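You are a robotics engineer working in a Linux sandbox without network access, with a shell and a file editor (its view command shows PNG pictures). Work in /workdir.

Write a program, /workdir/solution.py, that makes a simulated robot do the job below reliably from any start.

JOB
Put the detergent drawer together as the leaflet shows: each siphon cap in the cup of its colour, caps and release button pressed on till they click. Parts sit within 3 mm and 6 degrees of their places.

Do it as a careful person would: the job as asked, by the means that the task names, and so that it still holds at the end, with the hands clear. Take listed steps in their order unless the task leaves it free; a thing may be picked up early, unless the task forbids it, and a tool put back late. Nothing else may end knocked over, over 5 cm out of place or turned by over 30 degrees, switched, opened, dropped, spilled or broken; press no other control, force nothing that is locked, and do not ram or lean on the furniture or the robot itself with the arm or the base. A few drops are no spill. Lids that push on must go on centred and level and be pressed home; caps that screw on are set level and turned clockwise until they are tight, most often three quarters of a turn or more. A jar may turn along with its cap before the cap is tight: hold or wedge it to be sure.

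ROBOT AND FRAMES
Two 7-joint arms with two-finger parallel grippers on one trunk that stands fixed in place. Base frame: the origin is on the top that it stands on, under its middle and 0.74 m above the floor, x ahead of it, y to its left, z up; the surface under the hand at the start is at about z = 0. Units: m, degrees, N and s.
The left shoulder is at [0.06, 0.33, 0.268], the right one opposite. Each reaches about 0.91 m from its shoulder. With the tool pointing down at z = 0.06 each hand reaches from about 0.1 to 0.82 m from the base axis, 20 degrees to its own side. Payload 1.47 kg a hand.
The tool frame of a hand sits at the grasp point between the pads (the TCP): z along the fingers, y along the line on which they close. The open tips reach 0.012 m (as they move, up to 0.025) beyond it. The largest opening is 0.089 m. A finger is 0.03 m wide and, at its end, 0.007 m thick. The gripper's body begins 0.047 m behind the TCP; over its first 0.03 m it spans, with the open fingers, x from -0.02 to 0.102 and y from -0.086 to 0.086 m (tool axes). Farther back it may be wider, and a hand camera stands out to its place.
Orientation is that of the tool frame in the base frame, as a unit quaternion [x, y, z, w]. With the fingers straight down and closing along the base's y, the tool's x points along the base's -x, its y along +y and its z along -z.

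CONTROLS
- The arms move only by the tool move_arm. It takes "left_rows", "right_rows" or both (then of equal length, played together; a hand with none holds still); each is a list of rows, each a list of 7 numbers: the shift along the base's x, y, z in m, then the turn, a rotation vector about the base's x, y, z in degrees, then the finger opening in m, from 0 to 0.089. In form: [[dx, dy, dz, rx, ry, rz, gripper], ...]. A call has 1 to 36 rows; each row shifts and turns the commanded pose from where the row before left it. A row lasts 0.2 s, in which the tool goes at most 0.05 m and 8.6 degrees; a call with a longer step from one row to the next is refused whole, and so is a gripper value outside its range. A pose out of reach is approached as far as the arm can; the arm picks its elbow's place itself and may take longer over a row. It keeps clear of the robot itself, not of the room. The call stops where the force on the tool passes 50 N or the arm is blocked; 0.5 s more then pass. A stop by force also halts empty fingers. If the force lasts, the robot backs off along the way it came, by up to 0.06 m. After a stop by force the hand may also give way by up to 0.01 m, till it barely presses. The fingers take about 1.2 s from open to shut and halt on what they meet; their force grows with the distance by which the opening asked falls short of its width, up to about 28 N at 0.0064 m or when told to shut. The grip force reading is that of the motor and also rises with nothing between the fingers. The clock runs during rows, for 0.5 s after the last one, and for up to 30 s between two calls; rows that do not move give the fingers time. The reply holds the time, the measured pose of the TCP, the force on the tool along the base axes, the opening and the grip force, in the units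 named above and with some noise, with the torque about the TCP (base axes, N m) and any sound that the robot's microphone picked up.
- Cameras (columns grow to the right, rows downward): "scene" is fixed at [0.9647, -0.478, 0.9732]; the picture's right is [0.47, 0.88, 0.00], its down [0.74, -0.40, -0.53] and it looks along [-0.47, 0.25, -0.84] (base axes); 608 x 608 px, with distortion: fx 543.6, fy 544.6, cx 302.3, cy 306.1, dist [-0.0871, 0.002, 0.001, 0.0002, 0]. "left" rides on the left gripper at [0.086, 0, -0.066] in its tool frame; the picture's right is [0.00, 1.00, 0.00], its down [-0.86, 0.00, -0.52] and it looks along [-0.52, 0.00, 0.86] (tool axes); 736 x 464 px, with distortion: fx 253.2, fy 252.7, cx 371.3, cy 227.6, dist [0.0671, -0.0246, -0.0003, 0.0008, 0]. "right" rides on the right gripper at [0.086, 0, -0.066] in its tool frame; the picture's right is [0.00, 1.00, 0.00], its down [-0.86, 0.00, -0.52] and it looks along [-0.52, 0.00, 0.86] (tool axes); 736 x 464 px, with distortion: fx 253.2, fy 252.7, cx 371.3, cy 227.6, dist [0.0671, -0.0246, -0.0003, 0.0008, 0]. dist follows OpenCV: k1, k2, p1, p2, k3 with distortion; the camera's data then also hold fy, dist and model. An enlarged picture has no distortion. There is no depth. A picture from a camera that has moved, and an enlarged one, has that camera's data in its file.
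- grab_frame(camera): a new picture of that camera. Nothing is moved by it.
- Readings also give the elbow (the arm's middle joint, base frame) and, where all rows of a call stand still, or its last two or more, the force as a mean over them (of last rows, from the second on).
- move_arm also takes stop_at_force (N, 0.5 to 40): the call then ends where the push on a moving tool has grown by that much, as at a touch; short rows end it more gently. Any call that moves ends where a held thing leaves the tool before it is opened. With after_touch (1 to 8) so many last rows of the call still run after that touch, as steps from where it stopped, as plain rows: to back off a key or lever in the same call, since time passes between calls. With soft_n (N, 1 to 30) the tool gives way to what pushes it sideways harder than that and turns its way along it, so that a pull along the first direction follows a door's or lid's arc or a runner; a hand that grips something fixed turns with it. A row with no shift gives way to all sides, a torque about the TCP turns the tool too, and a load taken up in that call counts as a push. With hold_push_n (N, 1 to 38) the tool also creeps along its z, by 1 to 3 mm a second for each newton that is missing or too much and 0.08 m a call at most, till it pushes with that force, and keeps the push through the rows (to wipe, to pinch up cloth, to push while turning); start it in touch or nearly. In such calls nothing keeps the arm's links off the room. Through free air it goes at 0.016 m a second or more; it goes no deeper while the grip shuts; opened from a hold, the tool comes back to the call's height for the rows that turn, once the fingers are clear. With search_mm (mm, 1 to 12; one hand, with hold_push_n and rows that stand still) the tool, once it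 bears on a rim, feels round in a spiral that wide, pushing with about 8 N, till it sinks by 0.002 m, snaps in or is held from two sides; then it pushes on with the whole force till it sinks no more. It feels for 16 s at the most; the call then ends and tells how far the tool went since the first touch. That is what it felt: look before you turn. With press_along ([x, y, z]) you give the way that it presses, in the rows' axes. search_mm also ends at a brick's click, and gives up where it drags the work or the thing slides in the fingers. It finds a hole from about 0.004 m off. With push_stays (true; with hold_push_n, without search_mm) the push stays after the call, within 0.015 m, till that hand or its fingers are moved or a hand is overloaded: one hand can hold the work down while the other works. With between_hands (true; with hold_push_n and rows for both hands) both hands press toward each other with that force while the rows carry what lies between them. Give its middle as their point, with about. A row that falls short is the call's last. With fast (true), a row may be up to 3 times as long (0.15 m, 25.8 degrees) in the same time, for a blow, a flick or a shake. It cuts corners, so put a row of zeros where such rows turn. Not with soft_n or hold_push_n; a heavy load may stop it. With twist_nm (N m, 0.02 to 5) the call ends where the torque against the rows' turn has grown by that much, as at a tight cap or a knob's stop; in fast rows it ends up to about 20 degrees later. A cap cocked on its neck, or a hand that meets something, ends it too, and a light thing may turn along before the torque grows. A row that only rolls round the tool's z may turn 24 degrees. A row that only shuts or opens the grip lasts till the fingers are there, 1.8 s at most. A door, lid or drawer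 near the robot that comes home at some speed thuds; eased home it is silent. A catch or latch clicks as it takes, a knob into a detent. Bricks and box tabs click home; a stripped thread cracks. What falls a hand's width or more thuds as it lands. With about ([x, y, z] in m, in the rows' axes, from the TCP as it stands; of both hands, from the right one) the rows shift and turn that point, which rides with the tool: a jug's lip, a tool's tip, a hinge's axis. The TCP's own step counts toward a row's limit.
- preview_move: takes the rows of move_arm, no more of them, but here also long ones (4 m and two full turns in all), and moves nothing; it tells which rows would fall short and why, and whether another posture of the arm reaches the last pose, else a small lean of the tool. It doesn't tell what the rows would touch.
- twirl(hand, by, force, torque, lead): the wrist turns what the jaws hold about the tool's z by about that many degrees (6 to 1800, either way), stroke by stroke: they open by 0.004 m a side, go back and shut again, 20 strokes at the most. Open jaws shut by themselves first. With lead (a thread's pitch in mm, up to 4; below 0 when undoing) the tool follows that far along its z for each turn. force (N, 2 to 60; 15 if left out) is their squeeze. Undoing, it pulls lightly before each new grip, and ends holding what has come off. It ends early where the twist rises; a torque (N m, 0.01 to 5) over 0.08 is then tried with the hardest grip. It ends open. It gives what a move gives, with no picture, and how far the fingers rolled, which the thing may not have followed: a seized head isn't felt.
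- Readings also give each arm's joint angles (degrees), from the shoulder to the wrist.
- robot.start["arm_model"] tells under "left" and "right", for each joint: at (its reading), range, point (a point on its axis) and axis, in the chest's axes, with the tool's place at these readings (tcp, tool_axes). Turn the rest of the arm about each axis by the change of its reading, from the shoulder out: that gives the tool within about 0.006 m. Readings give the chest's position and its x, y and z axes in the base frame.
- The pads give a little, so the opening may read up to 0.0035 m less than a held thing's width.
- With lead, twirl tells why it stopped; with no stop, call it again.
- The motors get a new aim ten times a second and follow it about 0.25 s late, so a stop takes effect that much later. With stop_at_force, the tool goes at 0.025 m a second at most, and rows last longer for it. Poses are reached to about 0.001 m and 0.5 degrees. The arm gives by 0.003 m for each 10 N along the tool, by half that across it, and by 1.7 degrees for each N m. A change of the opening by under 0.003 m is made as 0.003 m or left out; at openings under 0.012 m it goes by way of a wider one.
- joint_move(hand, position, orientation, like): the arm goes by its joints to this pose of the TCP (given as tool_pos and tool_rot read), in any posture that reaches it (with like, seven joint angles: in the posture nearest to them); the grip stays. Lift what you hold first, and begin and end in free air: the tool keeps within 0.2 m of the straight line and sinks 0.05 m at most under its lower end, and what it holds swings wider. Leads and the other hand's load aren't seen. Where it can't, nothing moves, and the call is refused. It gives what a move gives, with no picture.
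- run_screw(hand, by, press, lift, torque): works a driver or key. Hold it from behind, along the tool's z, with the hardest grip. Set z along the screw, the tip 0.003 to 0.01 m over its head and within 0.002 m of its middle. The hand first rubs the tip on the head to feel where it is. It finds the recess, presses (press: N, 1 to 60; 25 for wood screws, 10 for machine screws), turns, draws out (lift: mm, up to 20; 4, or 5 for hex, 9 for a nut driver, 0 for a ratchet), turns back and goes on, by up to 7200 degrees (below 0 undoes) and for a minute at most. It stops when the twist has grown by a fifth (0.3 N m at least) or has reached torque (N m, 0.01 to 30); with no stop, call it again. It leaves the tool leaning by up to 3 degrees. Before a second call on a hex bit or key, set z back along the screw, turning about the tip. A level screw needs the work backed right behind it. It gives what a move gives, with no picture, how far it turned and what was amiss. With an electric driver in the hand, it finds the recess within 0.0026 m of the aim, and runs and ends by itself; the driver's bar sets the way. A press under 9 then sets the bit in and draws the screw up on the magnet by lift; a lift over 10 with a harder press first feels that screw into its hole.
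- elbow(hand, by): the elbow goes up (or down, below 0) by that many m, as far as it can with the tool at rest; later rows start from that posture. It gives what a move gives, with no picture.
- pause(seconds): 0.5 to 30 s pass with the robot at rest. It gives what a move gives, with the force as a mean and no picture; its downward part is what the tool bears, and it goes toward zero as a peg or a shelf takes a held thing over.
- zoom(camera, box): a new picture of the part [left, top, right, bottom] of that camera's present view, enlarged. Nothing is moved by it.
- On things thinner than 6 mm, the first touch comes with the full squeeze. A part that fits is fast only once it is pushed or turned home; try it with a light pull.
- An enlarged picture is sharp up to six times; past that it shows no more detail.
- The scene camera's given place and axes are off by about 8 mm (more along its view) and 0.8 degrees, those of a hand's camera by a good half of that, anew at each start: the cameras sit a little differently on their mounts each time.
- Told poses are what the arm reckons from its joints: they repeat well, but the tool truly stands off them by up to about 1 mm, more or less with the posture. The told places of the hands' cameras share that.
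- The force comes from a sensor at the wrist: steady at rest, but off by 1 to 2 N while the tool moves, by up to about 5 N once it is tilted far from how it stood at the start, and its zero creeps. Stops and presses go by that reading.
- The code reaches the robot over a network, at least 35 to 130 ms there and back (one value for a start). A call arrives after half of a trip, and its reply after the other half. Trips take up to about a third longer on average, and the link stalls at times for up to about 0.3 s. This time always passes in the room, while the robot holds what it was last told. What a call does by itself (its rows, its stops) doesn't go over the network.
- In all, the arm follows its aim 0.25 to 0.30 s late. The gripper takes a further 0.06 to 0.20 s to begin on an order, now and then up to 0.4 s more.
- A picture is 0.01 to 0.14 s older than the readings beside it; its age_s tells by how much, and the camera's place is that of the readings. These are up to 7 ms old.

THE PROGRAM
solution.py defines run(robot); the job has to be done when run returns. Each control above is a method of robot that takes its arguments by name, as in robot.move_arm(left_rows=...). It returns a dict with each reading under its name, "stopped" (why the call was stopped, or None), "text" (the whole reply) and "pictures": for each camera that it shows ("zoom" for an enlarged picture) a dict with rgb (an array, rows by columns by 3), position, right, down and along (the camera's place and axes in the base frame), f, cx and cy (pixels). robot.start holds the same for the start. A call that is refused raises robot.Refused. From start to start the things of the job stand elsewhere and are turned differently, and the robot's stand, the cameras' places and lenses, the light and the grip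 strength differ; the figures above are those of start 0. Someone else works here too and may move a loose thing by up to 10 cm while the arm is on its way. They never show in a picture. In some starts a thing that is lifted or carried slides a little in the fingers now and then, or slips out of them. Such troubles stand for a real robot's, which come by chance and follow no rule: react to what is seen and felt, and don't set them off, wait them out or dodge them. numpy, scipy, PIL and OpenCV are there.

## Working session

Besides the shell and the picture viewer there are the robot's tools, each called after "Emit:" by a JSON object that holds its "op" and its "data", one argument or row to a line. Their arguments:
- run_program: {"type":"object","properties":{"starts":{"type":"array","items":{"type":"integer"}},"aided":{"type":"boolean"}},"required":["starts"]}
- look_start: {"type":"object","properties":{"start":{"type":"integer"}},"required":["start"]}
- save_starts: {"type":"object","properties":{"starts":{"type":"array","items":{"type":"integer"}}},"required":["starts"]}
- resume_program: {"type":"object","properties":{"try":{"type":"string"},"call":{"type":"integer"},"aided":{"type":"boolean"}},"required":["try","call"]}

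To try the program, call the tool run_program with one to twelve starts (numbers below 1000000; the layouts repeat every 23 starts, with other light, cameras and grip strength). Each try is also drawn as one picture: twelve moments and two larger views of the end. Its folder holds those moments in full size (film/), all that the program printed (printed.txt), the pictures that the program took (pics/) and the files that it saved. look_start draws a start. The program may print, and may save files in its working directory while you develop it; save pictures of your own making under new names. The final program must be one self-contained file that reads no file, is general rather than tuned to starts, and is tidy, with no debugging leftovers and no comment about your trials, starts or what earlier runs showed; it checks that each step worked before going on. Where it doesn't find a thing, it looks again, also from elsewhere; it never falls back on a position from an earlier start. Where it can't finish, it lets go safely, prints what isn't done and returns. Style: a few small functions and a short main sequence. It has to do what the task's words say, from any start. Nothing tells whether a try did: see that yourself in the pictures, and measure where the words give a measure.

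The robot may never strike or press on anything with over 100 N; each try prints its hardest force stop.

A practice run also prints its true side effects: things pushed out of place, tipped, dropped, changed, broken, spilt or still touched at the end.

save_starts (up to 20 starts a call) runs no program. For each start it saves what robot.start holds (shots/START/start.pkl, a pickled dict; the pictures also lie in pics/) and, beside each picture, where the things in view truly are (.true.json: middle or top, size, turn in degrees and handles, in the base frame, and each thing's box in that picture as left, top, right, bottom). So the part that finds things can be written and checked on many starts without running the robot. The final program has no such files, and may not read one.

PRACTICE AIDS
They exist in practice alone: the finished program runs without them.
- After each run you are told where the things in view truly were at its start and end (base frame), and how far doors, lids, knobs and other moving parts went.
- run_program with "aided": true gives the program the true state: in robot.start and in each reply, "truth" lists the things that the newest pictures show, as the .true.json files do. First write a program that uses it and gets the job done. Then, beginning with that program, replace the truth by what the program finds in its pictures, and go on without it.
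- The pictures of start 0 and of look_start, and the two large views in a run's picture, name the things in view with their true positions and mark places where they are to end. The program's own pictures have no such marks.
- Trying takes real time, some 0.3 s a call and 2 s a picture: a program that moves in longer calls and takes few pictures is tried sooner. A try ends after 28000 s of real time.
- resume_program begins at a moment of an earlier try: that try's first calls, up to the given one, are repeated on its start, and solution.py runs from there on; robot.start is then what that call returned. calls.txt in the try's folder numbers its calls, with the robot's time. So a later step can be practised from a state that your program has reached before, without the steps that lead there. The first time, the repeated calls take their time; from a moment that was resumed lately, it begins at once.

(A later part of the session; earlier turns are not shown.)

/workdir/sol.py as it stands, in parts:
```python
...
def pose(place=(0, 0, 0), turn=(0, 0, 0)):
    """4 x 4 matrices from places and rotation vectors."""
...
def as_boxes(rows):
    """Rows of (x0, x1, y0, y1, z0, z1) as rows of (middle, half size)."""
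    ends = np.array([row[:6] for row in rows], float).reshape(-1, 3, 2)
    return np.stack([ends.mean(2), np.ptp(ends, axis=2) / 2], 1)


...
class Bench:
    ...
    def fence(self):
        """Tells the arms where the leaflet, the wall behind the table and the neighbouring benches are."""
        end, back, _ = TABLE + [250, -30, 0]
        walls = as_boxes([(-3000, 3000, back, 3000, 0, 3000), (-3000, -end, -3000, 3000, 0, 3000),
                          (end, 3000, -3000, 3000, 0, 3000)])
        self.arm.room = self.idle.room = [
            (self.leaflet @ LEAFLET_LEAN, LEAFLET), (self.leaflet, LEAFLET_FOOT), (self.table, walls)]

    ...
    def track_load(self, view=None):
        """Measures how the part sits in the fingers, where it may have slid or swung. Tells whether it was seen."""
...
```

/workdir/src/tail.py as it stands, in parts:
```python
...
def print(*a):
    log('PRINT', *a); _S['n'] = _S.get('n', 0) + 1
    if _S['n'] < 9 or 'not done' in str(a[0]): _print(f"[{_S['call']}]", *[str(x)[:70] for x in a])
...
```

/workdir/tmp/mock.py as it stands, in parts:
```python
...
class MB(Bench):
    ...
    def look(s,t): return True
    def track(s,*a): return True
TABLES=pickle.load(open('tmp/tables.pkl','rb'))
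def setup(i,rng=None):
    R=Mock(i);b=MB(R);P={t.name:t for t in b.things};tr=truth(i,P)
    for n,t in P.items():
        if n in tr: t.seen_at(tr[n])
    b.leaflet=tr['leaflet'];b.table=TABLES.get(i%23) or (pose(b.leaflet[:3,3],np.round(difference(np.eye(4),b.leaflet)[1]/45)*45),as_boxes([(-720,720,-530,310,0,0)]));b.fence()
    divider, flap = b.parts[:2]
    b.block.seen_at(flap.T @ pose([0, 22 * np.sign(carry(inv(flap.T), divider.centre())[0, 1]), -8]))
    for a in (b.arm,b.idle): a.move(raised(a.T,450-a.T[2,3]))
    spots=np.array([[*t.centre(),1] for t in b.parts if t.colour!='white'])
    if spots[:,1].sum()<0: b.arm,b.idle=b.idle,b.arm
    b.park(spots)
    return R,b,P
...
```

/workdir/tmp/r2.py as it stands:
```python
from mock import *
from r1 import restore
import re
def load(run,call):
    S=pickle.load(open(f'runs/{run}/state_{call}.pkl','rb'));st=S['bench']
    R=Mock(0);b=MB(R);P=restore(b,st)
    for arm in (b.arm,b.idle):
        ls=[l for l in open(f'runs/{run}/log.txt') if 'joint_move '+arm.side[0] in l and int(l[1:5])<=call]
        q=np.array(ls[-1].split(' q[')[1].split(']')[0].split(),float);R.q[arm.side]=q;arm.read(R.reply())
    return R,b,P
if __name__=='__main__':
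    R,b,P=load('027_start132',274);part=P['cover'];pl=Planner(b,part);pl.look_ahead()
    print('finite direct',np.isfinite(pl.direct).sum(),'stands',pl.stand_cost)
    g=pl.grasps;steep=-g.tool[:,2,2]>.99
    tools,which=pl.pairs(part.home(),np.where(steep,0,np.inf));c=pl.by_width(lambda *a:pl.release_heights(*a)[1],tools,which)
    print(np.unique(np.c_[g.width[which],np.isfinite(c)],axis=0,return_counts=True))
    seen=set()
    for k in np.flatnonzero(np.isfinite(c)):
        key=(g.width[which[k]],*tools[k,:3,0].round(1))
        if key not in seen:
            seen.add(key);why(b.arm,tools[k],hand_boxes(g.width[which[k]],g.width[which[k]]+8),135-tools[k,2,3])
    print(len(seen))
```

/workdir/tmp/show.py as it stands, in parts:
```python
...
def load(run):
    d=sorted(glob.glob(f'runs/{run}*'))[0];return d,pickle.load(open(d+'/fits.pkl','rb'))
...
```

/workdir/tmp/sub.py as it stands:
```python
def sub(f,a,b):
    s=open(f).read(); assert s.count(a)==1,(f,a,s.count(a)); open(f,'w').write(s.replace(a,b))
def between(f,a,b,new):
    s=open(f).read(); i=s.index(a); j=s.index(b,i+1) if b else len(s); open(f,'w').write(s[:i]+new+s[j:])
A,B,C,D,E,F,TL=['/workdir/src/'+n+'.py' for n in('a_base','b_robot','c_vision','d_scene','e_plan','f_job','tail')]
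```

```bash
cd /workdir && head -40 tmp/p1.py; echo ------; head -40 tmp/p2.py; echo -----; head -30 tmp/mc.py
```

```text
from mock import *
for i in eval(sys.argv[1]):
    try: R,b,P=setup(i)
    except Setback as e: print("== FAIL setup",i,e);continue
    arm=b.arm;print('== layout',i,arm.side,'drawer',b.drawer.T[:2,3],'idle',b.idle.T[:3,3],b.idle.q)
    for part in b.parts:
        t0=time.process_time();c0=R.clock;j0=R.jm;log=[]
        try:
            pl=Planner(b,part)
            for k in range(5):
                try: number,tool=approach(b,pl)
                except OutOfReach:
                    try:
                        b.change_arms();h=b.arm;number,tool=approach(b,pl);w=pl.grasps.width[number]
                        h.open_to(w+PLAY);h.move(tool);R.hold=w;h.open_to(0);h.load,h.grip=part,inv(pl.grasps.tool[number]);h.rise();set_down(b,pl);R.hold=0;part.T=raised(part.T,2)
                        log.append(f'FETCH lean{lean(tool)} to {part.centre()[:2].round()}')
                    finally: b.arm.load=None;b.change_arms()
                    continue
                w=pl.grasps.width[number]
                arm.open_to(w+PLAY);arm.move(tool);R.hold=w;arm.open_to(0);arm.load,arm.grip=part,inv(pl.grasps.tool[number]);arm.rise()
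                log.append(f'pick w{w:.0f} lean{lean(tool)} c{pl.grasps.cost[number]:.1f} on{pl.onward[number]:.1f}')
                seating=pl.best_seating() if pl.direct[number]<pl.onward[number]+.5 else None
                if seating:
                    insert(b,part,*seating);log.append(f'seat h{seating[1]} lean{lean(arm.T)}');R.hold=0;part.T=part.twin(part.home(),part.T)
                    pr=pl.best_press();log.append(f'press {carry(inv(part.T),pr[0][:3,3])[0].round()}' if pr else 'FAIL press')
                    break
                set_down(b,pl);R.hold=0;part.T=raised(part.T,2);log.append(f'down lean{lean(arm.T)} {part.centre()[:2].round()}')
        except Setback as e:
            log.append('FAIL '+str(e));arm.load=None;R.hold=0;part.T=part.home()
        print(f'  {part.name:10s} cpu{time.process_time()-t0:5.1f} t{R.clock-c0:4.0f} jm{R.jm-j0}',' | '.join(log))
------
import mock,copy
from mock import *
ro=Arm.route;CASES=[]
def route(s,goal):
    direct=not s.shortfall(s.q,goal[None],40)[0]
    if not direct:
        st=lambda a:{k:copy.deepcopy(v) for k,v in vars(a).items() if k in('T','q','width','grip','room','side')}
        CASES.append((st(s),st(s.other),s.load.name if s.load else None,goal));pickle.dump(CASES,open(f'tmp/cases{os.getpid()}.pkl','wb'))
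    return [goal]
Arm.route=route
def travel(s,goal):
    s.rise();s.route(goal);s.robot.q[s.side]=goal;s.read(s.robot.reply())
Arm.travel=travel
exec(open('tmp/p1.py').read().replace('from mock import *',''))
-----
from r2 import *
import time as tm
rng=np.random.default_rng(int(sys.argv[1]));N=int(sys.argv[2])
runs=sorted(glob.glob('runs/03[012]_start*'));out=[]
def lying(part,c,a):
    z=np.array([np.cos(a),np.sin(a),0]);x=np.cross(Z,z);T=np.eye(4);T[:3,:3]=np.c_[x,np.cross(z,x),z];T[:3,3]=np.array([*c[:2],part.outer[0,1,0]])-z*part.middle[2];return T
def obstacles(b,part):
    o=[(t.name,t.T,t.outer) for t in b.others(part) if t not in b.drawer.riders]
    o+=[('leaflet',b.leaflet,as_boxes([(-210,210,2,193,0,30)]))]
    fr,top=b.table;back=corners(top)[-1,1];o+=[('wall',fr,as_boxes([(-3000,3000,back,3000,0,300)]))]
    return o
def contact(b,part,T,obs):
    for n,O,bx in obs:
        if box_gap(part.outer,(inv(O)@T)[None],bx)[0]<0: return n
    for n,c,r in (('base',[60,330,0],63),('base',[60,-330,0],63),('mast',[0,0,0],50)):
        if ball_gap(carry(inv(T),np.array(c)+8*Z),r,part.outer)<0: return n
    if b.inside(part.centre(T))[0]<0: return 'off'
for i in range(N):
    run=runs[rng.integers(len(runs))].split('/')[1];name=['blue cap','green cap','button'][rng.integers(3)]
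    calls=[int(f.split('_')[-1][:-4]) for f in glob.glob(f'runs/{run}/state_*.pkl') if pickle.load(open(f,'rb'))['part']==name]
    if not calls: continue
    R,b,P=load(run,calls[0]);b.fence();part=P[name];obs=obstacles(b,part);c0=part.centre();d=b.drawer.centre()
    for trial in range(1000):
        u=rng.random()**2;c=c0*(1-u)+d*u+rng.normal(size=3)*30;h=rng.uniform(0,2*np.pi);dist=min(350,60*np.exp(rng.normal()*1.1));a=h+np.pi/2+rng.normal()*.3
        if contact(b,part,lying(part,c,a),obs): continue
        hit=None
        for s in np.arange(0,dist,4):
            hit=contact(b,part,lying(part,c+4*np.array([np.cos(h),np.sin(h),0]),a),obs)
            if hit: break
            c=c+4*np.array([np.cos(h),np.sin(h),0])
```

```bash
cd /workdir && (timeout 550 python3 tmp/p1.py "range(0,23,2)" > tmp/p1a.txt 2>&1 &  timeout 550 python3 tmp/p1.py "range(1,23,2)" > tmp/p1b.txt 2>&1; wait); cat tmp/p1a.txt tmp/p1b.txt | grep -E "==|FAIL|Error|FETCH|(cap|button).*down" | sed -E 's/idle.*//; s/pick w[0-9]+ //g; s/ c[0-9.]+ on[0-9.]+//g; s/\| press.*//' | cut -c1-170
```

```text
ValueError: setting an array element with a sequence. The requested array has an inhomogeneous shape after 1 dimensions. The detected shape was (2,) + inhomogeneous part.
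ValueError: setting an array element with a sequence. The requested array has an inhomogeneous shape after 1 dimensions. The detected shape was (2,) + inhomogeneous part.
```

```bash
cd /workdir && grep -n "^TABLE" src/*.py; python3 - <<'EOF'
import pickle,numpy as np
T=pickle.load(open('tmp/tables.pkl','rb'))
print(len(T),list(T)[:30]); k=list(T)[0]; print(T[k])
EOF
tail -5 tmp/p1a.txt
```

```text
src/c_vision.py:6:TABLE_TINT, BROWN, ASIDE = np.array([[.19, -.22], [2.25, -2.6], [.76, .65]])
src/c_vision.py:14:TABLE = np.array([720, 422, 0])  # half its length and depth
15 [0, 3, 6, 1, 10, 12, 14, 15, 19, 2, 21, 4, 5, 7, 8]
(array([[  -0.69698351,   -0.71708715,    0.        ,  317.88819246],
       [   0.71708715,   -0.69698351,    0.        , -492.27255778],
       [   0.        ,    0.        ,    1.        ,    0.        ],
       [   0.        ,    0.        ,    0.        ,    1.        ]]), array([[[100., -86.,   0.],
        [716., 420.,   0.]]]))
    a, wrap = _makearray(a)
              ~~~~~~~~~~^^^
    new = asarray(a)
ValueError: setting an array element with a sequence. The requested array has an inhomogeneous shape after 1 dimensions. The detected shape was (2,) + inhomogeneous part.
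```

```bash
cd /workdir && cat > tmp/e.py <<'EOF'
from sub import *
sub('/workdir/tmp/mock.py',"as_boxes([(-720,720,-530,310,0,0)]));b.fence()","as_boxes([(-720,720,-530,310,0,0)]));b.table=b.table[0]@pose(b.table[1][0,0]);b.fence()")
EOF
python3 tmp/e.py; (timeout 560 python3 -u tmp/p1.py "[0,3,6,1,10,12,14,15]" > tmp/p1a.txt 2>&1 &  timeout 560 python3 -u tmp/p1.py "[19,2,21,4,5,7,8]" > tmp/p1b.txt 2>&1; wait); cat tmp/p1a.txt tmp/p1b.txt | grep -E "==|FAIL|Error|FETCH|(cap|button).*down" | sed -E 's/idle.*//; s/pick w[0-9]+ //g; s/ c[0-9.]+ on[0-9.]+//g; s/\| press.*//' | cut -c1-170
```

```text
== layout 0 right drawer [ 370.71 -257.2 ] 
AttributeError: 'NoneType' object has no attribute 'scale'
== layout 19 left drawer [394.96 215.9 ] 
AttributeError: 'NoneType' object has no attribute 'scale'
```

```bash
cd /workdir && tail -12 tmp/p1a.txt; grep -n "def fit\b\|def fit(" -A6 src/c_vision.py | head; grep -n "def best_fit" -A14 src/c_vision.py
```

```text
           ~~~~~~~^^^^^^^^^^^^^^^^^^^^^^^^^^^^^^^^^^^^^^^^^^^^^^^^^^^^^^^^^^^^^^^^^^^^^^^^^^^^
  File "/workdir/sol.py", line 1885, in line_up
    if not bench.track_load(view):
           ~~~~~~~~~~~~~~~~^^^^^^
  File "/workdir/sol.py", line 1462, in track_load
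    found = best_fit(view or self.view_of(part), part, tries, others, axes)
  File "/workdir/sol.py", line 1029, in best_fit
    found = fit([view], thing, T, spread, others, axes)
  File "/workdir/sol.py", line 986, in fit
    scale = np.mean([view.scale(about) for view in views])
                     ^^^^^^^^^^
AttributeError: 'NoneType' object has no attribute 'scale'
263:def fit(views, thing, T, spread, others=(), axes=np.eye(3)):
264-    """Moves the thing's model from pose T onto the edges in the views.
265-
266-    spread tells how far T may be off in shift and turn along the axes. The answer holds the pose, the share of the
267-    model's edges that was found, and the evidence: the length found, less the length missed.
268-    """
269-    start, about, state = T, thing.centre(T), np.zeros(6)
310:def best_fit(view, thing, tries, others, axes=np.eye(3)):
311-    """Fits from each try in turn: a pose, its spread, and by how many tenths the fit has to beat the earlier ones."""
312-    best = None
313-    for T, spread, margin in tries:
314-        found = fit([view], thing, T, spread, others, axes)
315-        if best is None or found.evidence > best.evidence + margin * (abs(best.evidence) / 10 + 6):
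316-            best = found
317-        if best.quality > .93:
318-            break
319-    return best
320-
321-
322-def recognise(views, thing, spot, spread, others):
323-    """The fitted poses of the thing near a spot with their qualities, best first."""
324-    fits = [fit(views, thing, T, spread, others) for T in guesses(views[-1], thing, spot, others)]
```

```bash
cd /workdir && cat > tmp/e.py <<'EOF'
from sub import *
sub('/workdir/tmp/mock.py',"    def track(s,*a): return True\n","    def track(s,*a): return True\n    def track_load(s,*a): return True\n")
EOF
python3 tmp/e.py; (timeout 560 python3 -u tmp/p1.py "[0,3,6,1,10,12,14,15]" > tmp/p1a.txt 2>&1 &  timeout 560 python3 -u tmp/p1.py "[19,2,21,4,5,7,8]" > tmp/p1b.txt 2>&1; wait); cat tmp/p1a.txt tmp/p1b.txt | grep -E "==|FAIL|Error|FETCH|(cap|button).*down" | sed -E 's/idle.*//; s/pick w[0-9]+ //g; s/ c[0-9.]+ on[0-9.]+//g; s/\| press.*//' | cut -c1-170
```

```text
== layout 0 right drawer [ 370.71 -257.2 ] 
  blue cap   cpu 14.3 t  39 jm6 lean45 | down lean45 [ 525. -375.] | lean0 | seat h0 lean0 
  green cap  cpu 11.8 t  56 jm8 lean30 | down lean30 [ 300. -100.] | lean45 | down lean45 [ 300. -100.] | lean0 | seat h0 lean0 
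  button     cpu 11.0 t  38 jm6 lean45 | down lean45 [ 450. -475.] | lean0 | seat h3 lean0 
== layout 3 left drawer [285.27 338.58] 
  blue cap   cpu  9.1 t  44 jm7 lean45 | down lean45 [475. 600.] | lean0 | seat h0 lean0 
  green cap  cpu 13.7 t  36 jm5 lean45 | down lean45 [275. 100.] | lean0 | seat h0 lean0 
  button     cpu  9.6 t  39 jm6 lean45 | down lean45 [500. 450.] | lean0 | seat h3 lean0 
== layout 6 left drawer [254.5  231.94] 
  blue cap   cpu 12.7 t  46 jm10 lean45 | down lean45 [325. 700.] | lean0 | seat h0 lean0 
  green cap  cpu 14.1 t  62 jm11 lean0 | down lean0 [400.  75.] | lean45 | down lean45 [400.  75.] | lean0 | seat h3 lean0 
  button     cpu  8.3 t  41 jm7 lean45 | down lean45 [100. 650.] | lean0 | seat h3 lean0 
== layout 1 left drawer [329.53 356.47] 
  blue cap   cpu 13.6 t  54 jm7 lean0 | down lean0 [325.   0.] | lean45 | down lean45 [325.   0.] | lean0 | seat h0 lean0 
  green cap  cpu 17.0 t  56 jm7 lean15 | down lean15 [300. -25.] | lean45 | down lean45 [300. -25.] | lean0 | seat h0 lean0 
  button     cpu 24.1 t  46 jm11 lean45 | down lean45 [350.  25.] | lean0 | seat h3 lean0 
== layout 10 right drawer [ 358.4  -358.66] 
  blue cap   cpu 13.6 t  57 jm9 lean0 | down lean0 [ 425. -625.] | lean45 | down lean45 [ 425. -625.] | lean0 | seat h0 lean0 
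  green cap  cpu 12.7 t  58 jm9 lean0 | down lean0 [ 400. -600.] | lean45 | down lean45 [ 400. -600.] | lean0 | seat h0 lean0 
  button     cpu 18.9 t  66 jm13 lean0 | down lean0 [300.  50.] | lean45 | down lean45 [300.  50.] | lean0 | seat h3 lean0 
== layout 12 right drawer [ 480.15 -256.97] 
  blue cap   cpu 11.3 t  40 jm5 lean45 | down lean45 [ 375. -100.] | lean0 | seat h0 lean0 
  green cap  cpu  7.5 t  38 jm4 lean45 | down lean45 [ 375. -100.] | lean0 | seat h0 lean0 
  button     cpu 11.9 t  38 jm5 lean45 | down lean45 [ 450. -475.] | lean0 | seat h3 lean0 
== layout 14 right drawer [ 293.15 -291.6 ] 
  blue cap   cpu 20.7 t  60 jm11 lean0 | down lean0 [ 475. -575.] | lean45 | down lean45 [ 475. -600.] | lean0 | seat h6 lean0 
  green cap  cpu 13.3 t  42 jm8 lean45 | down lean45 [ 375. -500.] | lean0 | seat h0 lean0 
  button     cpu  9.0 t  44 jm9 lean45 | down lean45 [ 400. -500.] | lean0 | seat h3 lean0 
== layout 15 left drawer [298.59 233.21] 
  blue cap   cpu 15.1 t  56 jm7 lean0 | down lean0 [425. 400.] | lean45 | down lean45 [425. 400.] | lean0 | seat h0 lean0 
  green cap  cpu 32.4 t  69 jm15 lean30 | down lean30 [ 275. -100.] | lean45 | down lean45 [ 275. -100.] | lean0 | seat h0 lean0 
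  button     cpu 15.2 t  39 jm6 lean45 | down lean45 [500. 350.] | lean0 | seat h3 lean0 
== layout 19 left drawer [394.96 215.9 ] 
  blue cap   cpu  9.2 t  41 jm7 lean45 | down lean45 [525. 375.] | lean0 | seat h0 lean0 
  green cap  cpu 16.3 t  58 jm10 lean15 | down lean15 [450. 425.] | lean45 | down lean45 [450. 425.] | lean0 | seat h3 lean0 
  button     cpu 19.7 t  57 jm10 lean0 | down lean0 [525. 400.] | lean45 | down lean45 [525. 400.] | lean0 | seat h3 lean0 
== layout 2 right drawer [ 335.06 -174.83] 
  blue cap   cpu 16.9 t  61 jm10 lean30 | down lean30 [ 450. -600.] | lean45 | down lean45 [ 450. -600.] | lean0 | seat h0 lean0 
  green cap  cpu 17.3 t  38 jm6 lean45 | down lean45 [ 450. -600.] | lean0 | seat h0 lean0 
  button     cpu 13.9 t  56 jm9 lean0 | down lean0 [ 525. -325.] | lean45 | down lean45 [ 525. -325.] | lean0 | seat h3 lean0 
== layout 21 right drawer [ 253.52 -411.83] 
  blue cap   cpu  7.4 t  40 jm6 lean45 | down lean45 [ 400. -325.] | lean0 | seat h0 lean0 
  green cap  cpu 11.2 t  65 jm12 lean0 | down lean0 [ 425. -625.] | lean45 | down lean45 [ 425. -625.] | lean0 | seat h3 lean0 
  button     cpu 15.9 t  65 jm13 lean30 | down lean30 [ 375. -250.] | lean45 | down lean45 [ 375. -250.] | lean0 | seat h3 lean0 
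== layout 4 right drawer [ 272.44 -500.67] 
  blue cap   cpu  8.7 t  42 jm6 lean45 | down lean45 [ 375. -350.] | lean0 | seat h0 lean0 
  green cap  cpu 22.5 t  61 jm11 lean0 | down lean0 [ 500. -525.] | lean45 | down lean45 [ 475. -550.] | lean0 | seat h0 lean0 
  button     cpu 10.5 t  36 jm5 lean45 | down lean45 [ 375. -350.] | lean0 | seat h3 lean0 
== layout 5 right drawer [ 321.2 -377. ] 
  blue cap   cpu 16.7 t  61 jm10 lean30 | down lean30 [ 425. -525.] | lean45 | down lean45 [ 425. -525.] | lean0 | seat h0 lean0 
  green cap  cpu 10.2 t  40 jm7 lean45 | down lean45 [ 450. -600.] | lean0 | seat h0 lean0 
  button     cpu 14.6 t  45 jm10 lean45 | down lean45 [ 325. -150.] | lean0 | seat h3 lean0 
== layout 7 left drawer [277.25 412.31] 
  blue cap   cpu 11.3 t  62 jm9 lean0 | down lean0 [375. 225.] | lean45 | down lean45 [375. 225.] | lean0 | seat h0 lean0 
  green cap  cpu  7.1 t  43 jm7 lean45 | down lean45 [375. 225.] | lean0 | seat h3 lean0 
  button     cpu 11.2 t  42 jm8 lean45 | down lean45 [500. 400.] | lean0 | seat h3 lean0 
== layout 8 right drawer [ 227.11 -476.8 ] 
  blue cap   cpu  9.7 t  45 jm8 lean45 | down lean45 [ 400. -625.] | lean0 | seat h0 lean0 
  green cap  cpu 18.5 t  41 jm7 lean45 | down lean45 [ 400. -625.] | lean0 | seat h3 lean0 
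  button     cpu 11.7 t  38 jm6 lean45 | down lean45 [ 400. -300.] | lean0 | seat h3 lean0 
```

```bash
cd /workdir && cp sol.py solution.py && cp sol.py sol_clean_054.py && awk 'length>120' solution.py; python3 tmp/unused.py; ls tmp/resume.py tmp/drops.txt 2>&1; grep -n -E "open\(|pickle|truth" solution.py
```

```text
unused def run
unused local score {'stage'}
187 [(21, 'route'), (22, 'candidates'), (22, 'find'), (25, 'calibrate'), (26, 'fit_part'), (27, 'best_set_down'), (27, 'stride'), (30, 'pick_up'), (30, 'survey'), (33, 'guesses'), (35, 'approach'), (40, 'fit')]
ls: cannot access 'tmp/resume.py': No such file or directory
ls: cannot access 'tmp/drops.txt': No such file or directory
```

Emit:
{"op": "run_program", "data": {
  "starts": [400,401,402,403,404,405,406,407,408,409,410,411]
}}

```text
start 400: the program ran to its end; ended at 661 s after 408 calls; force stops 0; side effects: none; picture: runs/054_start400/film.png
truly, at the start (base frame, m): detergent drawer middle [0.332, -0.294, 0.023], turned -43.0 degrees; drawer divider middle [0.637, -0.346, 0.036], turned -45.0 degrees; liquid flap middle [0.606, -0.377, 0.035], turned 45.0 degrees; softener cup middle [0.481, -0.438, 0.016], turned -12.0 degrees; bleach cup middle [0.258, -0.417, 0.016], turned -69.0 degrees; cup cover middle [0.132, -0.193, 0.009], turned -35.0 degrees; drawer front middle [0.155, 0.048, 0.029], turned 53.0 degrees; blue siphon cap middle [0.459, -0.247, 0.008], turned -135.0 degrees; green siphon cap middle [0.342, -0.603, 0.008], turned 89.0 degrees; release button middle [0.201, -0.055, 0.009], turned 42.0 degrees; leaflet middle [0.489, -0.019, 0.133], turned -47.0 degrees; slotted block middle [0.621, -0.361, 0.01], turned -45.0 degrees
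truly, at the end (base frame, m): detergent drawer middle [0.336, -0.295, 0.023], turned -43.0 degrees; drawer divider middle [0.339, -0.298, 0.032], turned -43.0 degrees; liquid flap middle [0.347, -0.347, 0.031], turned 137.0 degrees; softener cup middle [0.325, -0.243, 0.02], turned -43.0 degrees; bleach cup middle [0.377, -0.293, 0.02], turned -44.0 degrees; cup cover middle [0.346, -0.263, 0.045], turned -44.0 degrees; drawer front middle [0.257, -0.219, 0.03], turned -43.0 degrees; blue siphon cap middle [0.307, -0.226, 0.03], turned -99.0 degrees; green siphon cap middle [0.386, -0.302, 0.03], turned 60.0 degrees; release button middle [0.415, -0.327, 0.039], turned -62.0 degrees; leaflet middle [0.489, -0.019, 0.133], turned -47.0 degrees; slotted block middle [0.621, -0.361, 0.01], turned -45.0 degrees

start 401: the program ran to its end; ended at 804 s after 458 calls; force stops 0; side effects: none; picture: runs/054_start401/film.png
truly, at the start (base frame, m): detergent drawer middle [0.361, -0.361, 0.023], turned 138.0 degrees; drawer divider middle [0.554, -0.51, 0.036], turned -44.0 degrees; liquid flap middle [0.523, -0.542, 0.035], turned 46.0 degrees; softener cup middle [0.23, -0.446, 0.016], turned -73.0 degrees; bleach cup middle [0.555, -0.668, 0.016], turned -127.0 degrees; cup cover middle [0.188, -0.15, 0.009], turned 48.0 degrees; drawer front middle [0.052, -0.07, 0.029], turned -44.0 degrees; blue siphon cap middle [0.507, -0.39, 0.008], turned 50.0 degrees; green siphon cap middle [0.291, -0.535, 0.008], turned -38.0 degrees; release button middle [0.333, -0.163, 0.009], turned -163.0 degrees; leaflet middle [0.549, -0.142, 0.133], turned -35.0 degrees; slotted block middle [0.538, -0.526, 0.01], turned -44.0 degrees
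truly, at the end (base frame, m): detergent drawer middle [0.367, -0.362, 0.023], turned 139.0 degrees; drawer divider middle [0.365, -0.359, 0.032], turned -41.0 degrees; liquid flap middle [0.354, -0.311, 0.031], turned 138.0 degrees; softener cup middle [0.381, -0.413, 0.02], turned 139.0 degrees; bleach cup middle [0.327, -0.365, 0.02], turned 138.0 degrees; cup cover middle [0.358, -0.393, 0.045], turned 139.0 degrees; drawer front middle [0.45, -0.435, 0.03], turned 139.0 degrees; blue siphon cap middle [0.399, -0.429, 0.03], turned -22.0 degrees; green siphon cap middle [0.317, -0.357, 0.03], turned -59.0 degrees; release button middle [0.287, -0.332, 0.039], turned -172.0 degrees; slotted block middle [0.538, -0.526, 0.01], turned -44.0 degrees; leaflet middle [0.549, -0.142, 0.133], turned -35.0 degrees
green cap: it is not where it was
cover: it has slipped out of the fingers
cover: it has slipped out of the fingers
front: it sticks in the drawer

start 402: the program ran to its end; ended at 722 s after 470 calls; force stops 0; side effects: none; picture: runs/054_start402/film.png
truly, at the start (base frame, m): detergent drawer middle [0.327, -0.242, 0.023], turned 43.0 degrees; drawer divider middle [0.613, -0.423, 0.036], turned -16.0 degrees; liquid flap middle [0.601, -0.465, 0.035], turned 74.0 degrees; softener cup middle [0.428, -0.376, 0.016], turned -7.0 degrees; bleach cup middle [0.304, -0.566, 0.016], turned 17.0 degrees; cup cover middle [0.075, -0.149, 0.009], turned -138.0 degrees; drawer front middle [0.218, -0.096, 0.029], turned -126.0 degrees; blue siphon cap middle [0.322, -0.094, 0.008], turned 127.0 degrees; green siphon cap middle [0.61, -0.611, 0.008], turned -94.0 degrees; release button middle [0.168, -0.346, 0.009], turned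 32.0 degrees; leaflet middle [0.551, -0.07, 0.133], turned -51.0 degrees; slotted block middle [0.607, -0.444, 0.01], turned -16.0 degrees
truly, at the end (base frame, m): detergent drawer middle [0.334, -0.237, 0.023], turned 42.0 degrees; drawer divider middle [0.337, -0.235, 0.032], turned 42.0 degrees; liquid flap middle [0.386, -0.23, 0.031], turned 42.0 degrees; softener cup middle [0.281, -0.244, 0.02], turned 42.0 degrees; bleach cup middle [0.335, -0.197, 0.02], turned 42.0 degrees; cup cover middle [0.304, -0.225, 0.045], turned 41.0 degrees; drawer front middle [0.251, -0.31, 0.03], turned 41.0 degrees; blue siphon cap middle [0.263, -0.26, 0.03], turned -127.0 degrees; green siphon cap middle [0.345, -0.188, 0.03], turned 87.0 degrees; release button middle [0.373, -0.161, 0.039], turned 1.0 degrees; slotted block middle [0.607, -0.444, 0.01], turned -16.0 degrees; leaflet middle [0.551, -0.07, 0.133], turned -51.0 degrees
button: no way there

start 403: the program ran to its end; ended at 751 s after 468 calls; force stops 0; side effects: none; picture: runs/054_start403/film.png
truly, at the start (base frame, m): detergent drawer middle [0.482, -0.254, 0.023], turned -122.0 degrees; drawer divider middle [0.221, -0.142, 0.036], turned 121.0 degrees; liquid flap middle [0.259, -0.119, 0.035], turned -149.0 degrees; softener cup middle [0.375, 0.015, 0.016], turned -64.0 degrees; bleach cup middle [0.276, -0.301, 0.016], turned -109.0 degrees; cup cover middle [0.522, -0.502, 0.009], turned -107.0 degrees; drawer front middle [0.616, -0.299, 0.029], turned 129.0 degrees; blue siphon cap middle [0.326, -0.231, 0.008], turned -176.0 degrees; green siphon cap middle [0.087, -0.209, 0.008], turned 179.0 degrees; release button middle [0.327, -0.43, 0.009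], turned -165.0 degrees; leaflet middle [0.251, -0.557, 0.133], turned 137.0 degrees; slotted block middle [0.24, -0.13, 0.01], turned 121.0 degrees
truly, at the end (base frame, m): detergent drawer middle [0.484, -0.258, 0.023], turned -122.0 degrees; drawer divider middle [0.482, -0.261, 0.032], turned 58.0 degrees; liquid flap middle [0.436, -0.28, 0.031], turned -122.0 degrees; softener cup middle [0.533, -0.235, 0.02], turned -121.0 degrees; bleach cup middle [0.495, -0.296, 0.02], turned -122.0 degrees; cup cover middle [0.517, -0.26, 0.045], turned -122.0 degrees; drawer front middle [0.542, -0.164, 0.03], turned -122.0 degrees; blue siphon cap middle [0.546, -0.215, 0.03], turned 58.0 degrees; green siphon cap middle [0.488, -0.307, 0.03], turned 30.0 degrees; release button middle [0.469, -0.342, 0.039], turned 49.0 degrees; slotted block middle [0.24, -0.13, 0.01], turned 121.0 degrees
front: it has slipped out of the fingers

start 404: the program ran to its end; ended at 788 s after 344 calls; force stops 0; side effects: none; picture: runs/054_start404/film.png
truly, at the start (base frame, m): detergent drawer middle [0.382, -0.265, 0.023], turned -124.0 degrees; drawer divider middle [0.485, -0.437, 0.036], turned -15.0 degrees; liquid flap middle [0.474, -0.479, 0.035], turned 75.0 degrees; softener cup middle [0.158, -0.268, 0.016], turned -27.0 degrees; bleach cup middle [0.673, -0.513, 0.016], turned 165.0 degrees; cup cover middle [0.213, 0.034, 0.009], turned 135.0 degrees; drawer front middle [0.152, -0.118, 0.029], turned 16.0 degrees; blue siphon cap middle [0.31, -0.082, 0.008], turned 33.0 degrees; green siphon cap middle [0.582, -0.608, 0.008], turned -49.0 degrees; release button middle [0.358, -0.123, 0.009], turned -11.0 degrees; leaflet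 middle [0.503, -0.019, 0.133], turned -51.0 degrees; slotted block middle [0.48, -0.458, 0.01], turned -15.0 degrees
truly, at the end (base frame, m): detergent drawer middle [0.383, -0.264, 0.023], turned -123.0 degrees; drawer divider middle [0.381, -0.268, 0.032], turned 57.0 degrees; liquid flap middle [0.334, -0.285, 0.031], turned 56.0 degrees; softener cup middle [0.528, -0.399, 0.026], turned 75.0 degrees; bleach cup middle [0.673, -0.513, 0.016], turned 165.0 degrees; cup cover middle [0.213, 0.034, 0.009], turned 135.0 degrees; drawer front middle [0.152, -0.118, 0.029], turned 16.0 degrees; blue siphon cap middle [0.31, -0.082, 0.008], turned 33.0 degrees; green siphon cap middle [0.582, -0.608, 0.008], turned -49.0 degrees; release button middle [0.358, -0.123, 0.009], turned -11.0 degrees; slotted block middle [0.479, -0.46, 0.01], turned -15.0 degrees; leaflet middle [0.503, -0.019, 0.133], turned -51.0 degrees
blue cup: it has slipped out of the fingers
blue cup: the hand met something on its way down
blue cup: the hand met something on its way down
blue cup: the hand met something on its way down
blue cup: the hand met something on its way down
blue cup: the hand met something on its way down
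blue cup: the hand met something on its way down
blue cup: the hand met something on its way down
blue cup: the hand met something on its way down
blue cup: the hand met something on its way down
blue cup: the hand met something on its way down
blue cup: the hand met something on its way down
blue cup: the hand met something on its way down
blue cup: the hand met something on its way down
blue cup: the hand met something on its way down
the blue cup could not be fitted; not done: blue cup, green cup, blue cap, green cap, cover, button, front

start 405: the program ran to its end; ended at 673 s after 433 calls; force stops 0; side effects: none; picture: runs/054_start405/film.png
truly, at the start (base frame, m): detergent drawer middle [0.294, -0.295, 0.023], turned 104.0 degrees; drawer divider middle [0.529, -0.394, 0.036], turned -45.0 degrees; liquid flap middle [0.498, -0.426, 0.035], turned 45.0 degrees; softener cup middle [0.594, -0.639, 0.016], turned -43.0 degrees; bleach cup middle [0.727, -0.484, 0.016], turned -141.0 degrees; cup cover middle [0.119, -0.122, 0.009], turned -95.0 degrees; drawer front middle [0.203, 0.029, 0.029], turned 152.0 degrees; blue siphon cap middle [0.388, -0.205, 0.008], turned -39.0 degrees; green siphon cap middle [0.374, -0.525, 0.008], turned 88.0 degrees; release button middle [0.489, -0.256, 0.009], turned -3.0 degrees; leaflet middle [0.533, -0.074, 0.133], turned -43.0 degrees; slotted block middle [0.514, -0.41, 0.01], turned -45.0 degrees
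truly, at the end (base frame, m): detergent drawer middle [0.296, -0.294, 0.023], turned 104.0 degrees; drawer divider middle [0.296, -0.29, 0.032], turned -76.0 degrees; liquid flap middle [0.314, -0.245, 0.031], turned 104.0 degrees; softener cup middle [0.279, -0.345, 0.02], turned 104.0 degrees; bleach cup middle [0.261, -0.275, 0.02], turned 104.0 degrees; cup cover middle [0.271, -0.315, 0.045], turned 104.0 degrees; drawer front middle [0.324, -0.401, 0.03], turned 104.0 degrees; blue siphon cap middle [0.285, -0.368, 0.03], turned 114.0 degrees; green siphon cap middle [0.258, -0.262, 0.03], turned -75.0 degrees; release button middle [0.246, -0.225, 0.039], turned -154.0 degrees; slotted block middle [0.514, -0.41, 0.01], turned -45.0 degrees; leaflet middle [0.533, -0.074, 0.133], turned -43.0 degrees
cover: it has slipped out of the fingers

start 406: the program ran to its end; ended at 825 s after 471 calls; force stops 0; side effects: none; picture: runs/054_start406/film.png
truly, at the start (base frame, m): detergent drawer middle [0.302, 0.234, 0.023], turned -167.0 degrees; drawer divider middle [0.174, 0.022, 0.036], turned -139.0 degrees; liquid flap middle [0.145, 0.055, 0.035], turned -49.0 degrees; softener cup middle [0.208, 0.404, 0.016], turned 77.0 degrees; bleach cup middle [0.065, -0.123, 0.016], turned 99.0 degrees; cup cover middle [0.307, 0.508, 0.009], turned 100.0 degrees; drawer front middle [0.506, 0.526, 0.029], turned -176.0 degrees; blue siphon cap middle [0.405, 0.472, 0.008], turned -139.0 degrees; release button middle [0.498, 0.333, 0.009], turned 52.0 degrees; leaflet middle [0.518, 0.098, 0.133], turned -138.0 degrees; slotted block middle [0.159, 0.039, 0.01], turned -139.0 degrees
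truly, at the end (base frame, m): detergent drawer middle [0.306, 0.232, 0.023], turned -167.0 degrees; drawer divider middle [0.302, 0.231, 0.032], turned -167.0 degrees; liquid flap middle [0.257, 0.251, 0.031], turned 13.0 degrees; softener cup middle [0.356, 0.213, 0.02], turned -167.0 degrees; bleach cup middle [0.286, 0.197, 0.02], turned -167.0 degrees; cup cover middle [0.326, 0.207, 0.045], turned -167.0 degrees; drawer front middle [0.414, 0.257, 0.03], turned -167.0 degrees; blue siphon cap middle [0.379, 0.219, 0.03], turned -68.0 degrees; green siphon cap middle [0.273, 0.194, 0.03], turned -140.0 degrees; release button middle [0.236, 0.184, 0.039], turned -1.0 degrees; leaflet middle [0.518, 0.098, 0.133], turned -138.0 degrees; slotted block middle [0.159, 0.039, 0.01], turned -139.0 degrees; cordless toothbrush middle [-0.451, -0.497, 0.143], turned -135.0 degrees; cordless flosser middle [-0.514, -0.56, 0.141], turned -135.0 degrees
green cup: it has slipped out of the fingers
cover: it has slipped out of the fingers

start 407: the program ran to its end; ended at 736 s after 443 calls; force stops 0; side effects: none; picture: runs/054_start407/film.png
truly, at the start (base frame, m): detergent drawer middle [0.379, 0.34, 0.023], turned -44.0 degrees; drawer divider middle [0.207, 0.023, 0.036], turned -116.0 degrees; liquid flap middle [0.167, 0.042, 0.035], turned -26.0 degrees; softener cup middle [0.181, 0.225, 0.016], turned 55.0 degrees; bleach cup middle [0.395, 0.155, 0.016], turned -89.0 degrees; cup cover middle [0.455, 0.582, 0.009], turned 180.0 degrees; drawer front middle [0.585, 0.48, 0.029], turned -167.0 degrees; blue siphon cap middle [0.295, 0.246, 0.008], turned -156.0 degrees; green siphon cap middle [0.29, 0.158, 0.008],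 turned -145.0 degrees; release button middle [0.508, 0.426, 0.009], turned 57.0 degrees; leaflet middle [0.534, 0.048, 0.133], turned -133.0 degrees; slotted block middle [0.187, 0.032, 0.01], turned -116.0 degrees
truly, at the end (base frame, m): detergent drawer middle [0.383, 0.34, 0.023], turned -45.0 degrees; drawer divider middle [0.385, 0.338, 0.032], turned -44.0 degrees; liquid flap middle [0.393, 0.287, 0.031], turned -45.0 degrees; softener cup middle [0.372, 0.392, 0.02], turned -45.0 degrees; bleach cup middle [0.424, 0.341, 0.02], turned -45.0 degrees; cup cover middle [0.394, 0.371, 0.045], turned -45.0 degrees; drawer front middle [0.304, 0.417, 0.03], turned -45.0 degrees; blue siphon cap middle [0.355, 0.409, 0.03], turned -101.0 degrees; green siphon cap middle [0.433, 0.332, 0.03], turned -146.0 degrees; release button middle [0.462, 0.306, 0.039], turned -84.0 degrees; leaflet middle [0.534, 0.048, 0.133], turned -133.0 degrees
green cap: it has slipped out of the fingers

start 408: the program ran to its end; ended at 597 s after 368 calls; force stops 0; side effects: none; picture: runs/054_start408/film.png
truly, at the start (base frame, m): detergent drawer middle [0.275, -0.452, 0.023], turned -106.0 degrees; drawer divider middle [0.559, -0.517, 0.036], turned -41.0 degrees; liquid flap middle [0.53, -0.55, 0.035], turned 49.0 degrees; softener cup middle [0.709, -0.654, 0.016], turned -34.0 degrees; bleach cup middle [0.442, -0.325, 0.016], turned 106.0 degrees; cup cover middle [0.188, -0.014, 0.009], turned -40.0 degrees; drawer front middle [0.356, -0.149, 0.029], turned 46.0 degrees; blue siphon cap middle [0.379, -0.271, 0.008], turned -105.0 degrees; green siphon cap middle [0.468, -0.609, 0.008], turned 43.0 degrees; release button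 middle [0.198, -0.279, 0.009], turned 154.0 degrees; leaflet middle [0.583, -0.163, 0.133], turned -51.0 degrees; slotted block middle [0.545, -0.534, 0.01], turned -41.0 degrees
truly, at the end (base frame, m): detergent drawer middle [0.277, -0.455, 0.023], turned -106.0 degrees; drawer divider middle [0.276, -0.458, 0.032], turned -106.0 degrees; liquid flap middle [0.237, -0.488, 0.031], turned 74.0 degrees; softener cup middle [0.318, -0.42, 0.02], turned -106.0 degrees; bleach cup middle [0.298, -0.49, 0.02], turned -106.0 degrees; cup cover middle [0.309, -0.449, 0.045], turned -106.0 degrees; drawer front middle [0.308, -0.349, 0.03], turned -106.0 degrees; blue siphon cap middle [0.325, -0.397, 0.03], turned -84.0 degrees; green siphon cap middle [0.294, -0.502, 0.03], turned -32.0 degrees; release button middle [0.285, -0.54, 0.039], turned -147.0 degrees; slotted block middle [0.545, -0.534, 0.01], turned -41.0 degrees; leaflet middle [0.583, -0.163, 0.133], turned -51.0 degrees

start 409: the program ran to its end; ended at 675 s after 425 calls; force stops 0; side effects: none; picture: runs/054_start409/film.png
truly, at the start (base frame, m): detergent drawer middle [0.273, -0.307, 0.023], turned 39.0 degrees; drawer divider middle [0.47, -0.398, 0.036], turned -54.0 degrees; liquid flap middle [0.435, -0.424, 0.035], turned 36.0 degrees; softener cup middle [0.658, -0.459, 0.016], turned -77.0 degrees; bleach cup middle [0.365, -0.539, 0.016], turned -86.0 degrees; cup cover middle [0.13, -0.153, 0.009], turned 26.0 degrees; drawer front middle [0.017, -0.128, 0.029], turned -32.0 degrees; blue siphon cap middle [0.247, -0.094, 0.008], turned 138.0 degrees; green siphon cap middle [0.613, -0.604, 0.008], turned -37.0 degrees; release button middle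 [0.22, 0.061, 0.009], turned -82.0 degrees; leaflet middle [0.514, -0.082, 0.133], turned -47.0 degrees; slotted block middle [0.453, -0.411, 0.01], turned -54.0 degrees
truly, at the end (base frame, m): detergent drawer middle [0.278, -0.307, 0.023], turned 39.0 degrees; drawer divider middle [0.281, -0.305, 0.032], turned 39.0 degrees; liquid flap middle [0.331, -0.303, 0.031], turned 39.0 degrees; softener cup middle [0.224, -0.312, 0.02], turned 38.0 degrees; bleach cup middle [0.281, -0.268, 0.02], turned 39.0 degrees; cup cover middle [0.248, -0.293, 0.045], turned 39.0 degrees; drawer front middle [0.192, -0.376, 0.03], turned 39.0 degrees; blue siphon cap middle [0.206, -0.327, 0.03], turned -160.0 degrees; green siphon cap middle [0.291, -0.259, 0.03], turned -77.0 degrees; release button middle [0.321, -0.233, 0.039], turned 122.0 degrees; slotted block middle [0.453, -0.411, 0.01], turned -54.0 degrees; leaflet middle [0.514, -0.082, 0.133], turned -47.0 degrees

start 410: the program ran to its end; ended at 791 s after 465 calls; force stops 0; side effects: none; picture: runs/054_start410/film.png
truly, at the start (base frame, m): detergent drawer middle [0.393, 0.213, 0.023], turned 56.0 degrees; drawer divider middle [0.243, 0.011, 0.036], turned -122.0 degrees; liquid flap middle [0.205, 0.034, 0.035], turned -32.0 degrees; softener cup middle [0.113, 0.092, 0.016], turned 23.0 degrees; bleach cup middle [0.208, 0.262, 0.016], turned -108.0 degrees; cup cover middle [0.385, 0.583, 0.009], turned -161.0 degrees; drawer front middle [0.7, 0.558, 0.029], turned -123.0 degrees; blue siphon cap middle [0.605, 0.352, 0.008], turned -29.0 degrees; green siphon cap middle [0.1, -0.063, 0.008], turned -46.0 degrees; release button middle [0.688, 0.412, 0.009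], turned -147.0 degrees; leaflet middle [0.505, 0.024, 0.133], turned -134.0 degrees; slotted block middle [0.224, 0.022, 0.01], turned -122.0 degrees
truly, at the end (base frame, m): detergent drawer middle [0.397, 0.212, 0.023], turned 56.0 degrees; drawer divider middle [0.399, 0.215, 0.032], turned -124.0 degrees; liquid flap middle [0.446, 0.231, 0.031], turned 56.0 degrees; softener cup middle [0.347, 0.192, 0.02], turned 56.0 degrees; bleach cup middle [0.389, 0.251, 0.02], turned 56.0 degrees; cup cover middle [0.364, 0.217, 0.045], turned 55.0 degrees; drawer front middle [0.334, 0.121, 0.03], turned 56.0 degrees; blue siphon cap middle [0.334, 0.172, 0.03], turned -47.0 degrees; green siphon cap middle [0.396, 0.262, 0.03], turned 22.0 degrees; release button middle [0.416, 0.295, 0.039], turned 38.0 degrees; slotted block middle [0.224, 0.022, 0.01], turned -122.0 degrees; leaflet middle [0.505, 0.024, 0.133], turned -134.0 degrees; cordless toothbrush middle [-0.38, -0.497, 0.143], turned -135.0 degrees; cordless flosser middle [-0.444, -0.56, 0.141], turned -135.0 degrees
green cap: it has slipped out of the fingers
cover: it has slipped out of the fingers

start 411: the program ran to its end; ended at 803 s after 483 calls; force stops 0; side effects: none; picture: runs/054_start411/film.png
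truly, at the start (base frame, m): detergent drawer middle [0.272, -0.435, 0.023], turned 121.0 degrees; drawer divider middle [0.532, -0.467, 0.036], turned -17.0 degrees; liquid flap middle [0.519, -0.509, 0.035], turned 73.0 degrees; softener cup middle [0.389, -0.347, 0.016], turned 98.0 degrees; bleach cup middle [0.786, -0.532, 0.016], turned 139.0 degrees; cup cover middle [0.169, -0.156, 0.009], turned -31.0 degrees; drawer front middle [0.005, -0.13, 0.029], turned -57.0 degrees; blue siphon cap middle [0.194, -0.051, 0.008], turned 179.0 degrees; green siphon cap middle [0.389, -0.63, 0.008], turned -131.0 degrees; release button middle [0.178, -0.303, 0.009], turned -118.0 degrees; leaflet middle [0.525, -0.049, 0.133], turned -52.0 degrees; slotted block middle [0.526, -0.488, 0.01], turned -17.0 degrees
truly, at the end (base frame, m): detergent drawer middle [0.274, -0.437, 0.023], turned 121.0 degrees; drawer divider middle [0.272, -0.434, 0.032], turned -59.0 degrees; liquid flap middle [0.277, -0.385, 0.031], turned 121.0 degrees; softener cup middle [0.272, -0.49, 0.02], turned 121.0 degrees; bleach cup middle [0.235, -0.429, 0.02], turned 121.0 degrees; cup cover middle [0.256, -0.465, 0.045], turned 121.0 degrees; drawer front middle [0.331, -0.532, 0.03], turned 121.0 degrees; blue siphon cap middle [0.284, -0.511, 0.03], turned -162.0 degrees; green siphon cap middle [0.229, -0.418, 0.03], turned 27.0 degrees; release button middle [0.207, -0.385, 0.039], turned 131.0 degrees; slotted block middle [0.526, -0.488, 0.01], turned -17.0 degrees
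front: it has slipped out of the fingers
front: it has slipped out of the fingers
```

```bash
cd /workdir && ls runs/054_start404 runs/054_start404/film && wc -l runs/054_start404/calls.txt && sed -n 85,150p runs/054_start404/calls.txt | cut -c1-200
```

```text
runs/054_start404:
calls.txt
film
film.png
pics
printed.txt
solution.py

runs/054_start404/film:
00_0s.png
01_26s.png
02_57s.png
03_89s.png
04_116s.png
05_145s.png
06_188s.png
07_251s.png
08_336s.png
09_485s.png
10_654s.png
11_788s.png
344 runs/054_start404/calls.txt
85 136.8 s joint_move
86 137.2 s zoom
87 137.5 s zoom
88 138.8 s move_arm
89 138.9 s zoom
90 139.2 s zoom
91 140.3 s move_arm
92 142.1 s move_arm
93 145.1 s move_arm
94 145.9 s move_arm
95 147.0 s move_arm
96 150.0 s move_arm
97 150.9 s move_arm
98 156.1 s move_arm
99 156.2 s zoom
100 157.4 s move_arm
101 158.7 s move_arm
102 160.5 s move_arm
103 160.6 s zoom
104 160.9 s zoom
105 163.9 s joint_move
106 164.3 s zoom
107 165.7 s preview_move
108 167.7 s move_arm
109 167.8 s zoom
110 169.8 s move_arm
111 171.2 s move_arm
112 173.6 s move_arm
113 173.7 s zoom
114 177.4 s joint_move
115 177.8 s zoom
116 183.4 s move_arm
117 183.5 s zoom
118 184.8 s move_arm
119 186.7 s move_arm
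120 187.7 s move_arm
121 189.3 s move_arm
122 191.3 s move_arm
123 193.3 s joint_move
124 193.7 s zoom
125 195.0 s preview_move
126 197.0 s move_arm
127 197.1 s zoom
128 199.0 s move_arm
129 200.2 s move_arm
130 202.2 s move_arm
131 202.3 s zoom
132 206.1 s joint_move
133 207.3 s move_arm
134 209.1 s move_arm
135 210.8 s joint_move
136 211.2 s zoom
137 214.5 s joint_move
138 214.9 s zoom
139 220.8 s joint_move
140 221.1 s zoom
141 236.8 s joint_move
142 237.2 s zoom
143 237.4 s preview_move
144 239.1 s move_arm
145 239.1 s zoom
146 241.2 s move_arm
147 242.2 s move_arm
148 243.6 s move_arm
149 245.4 s move_arm
150 247.6 s joint_move
```

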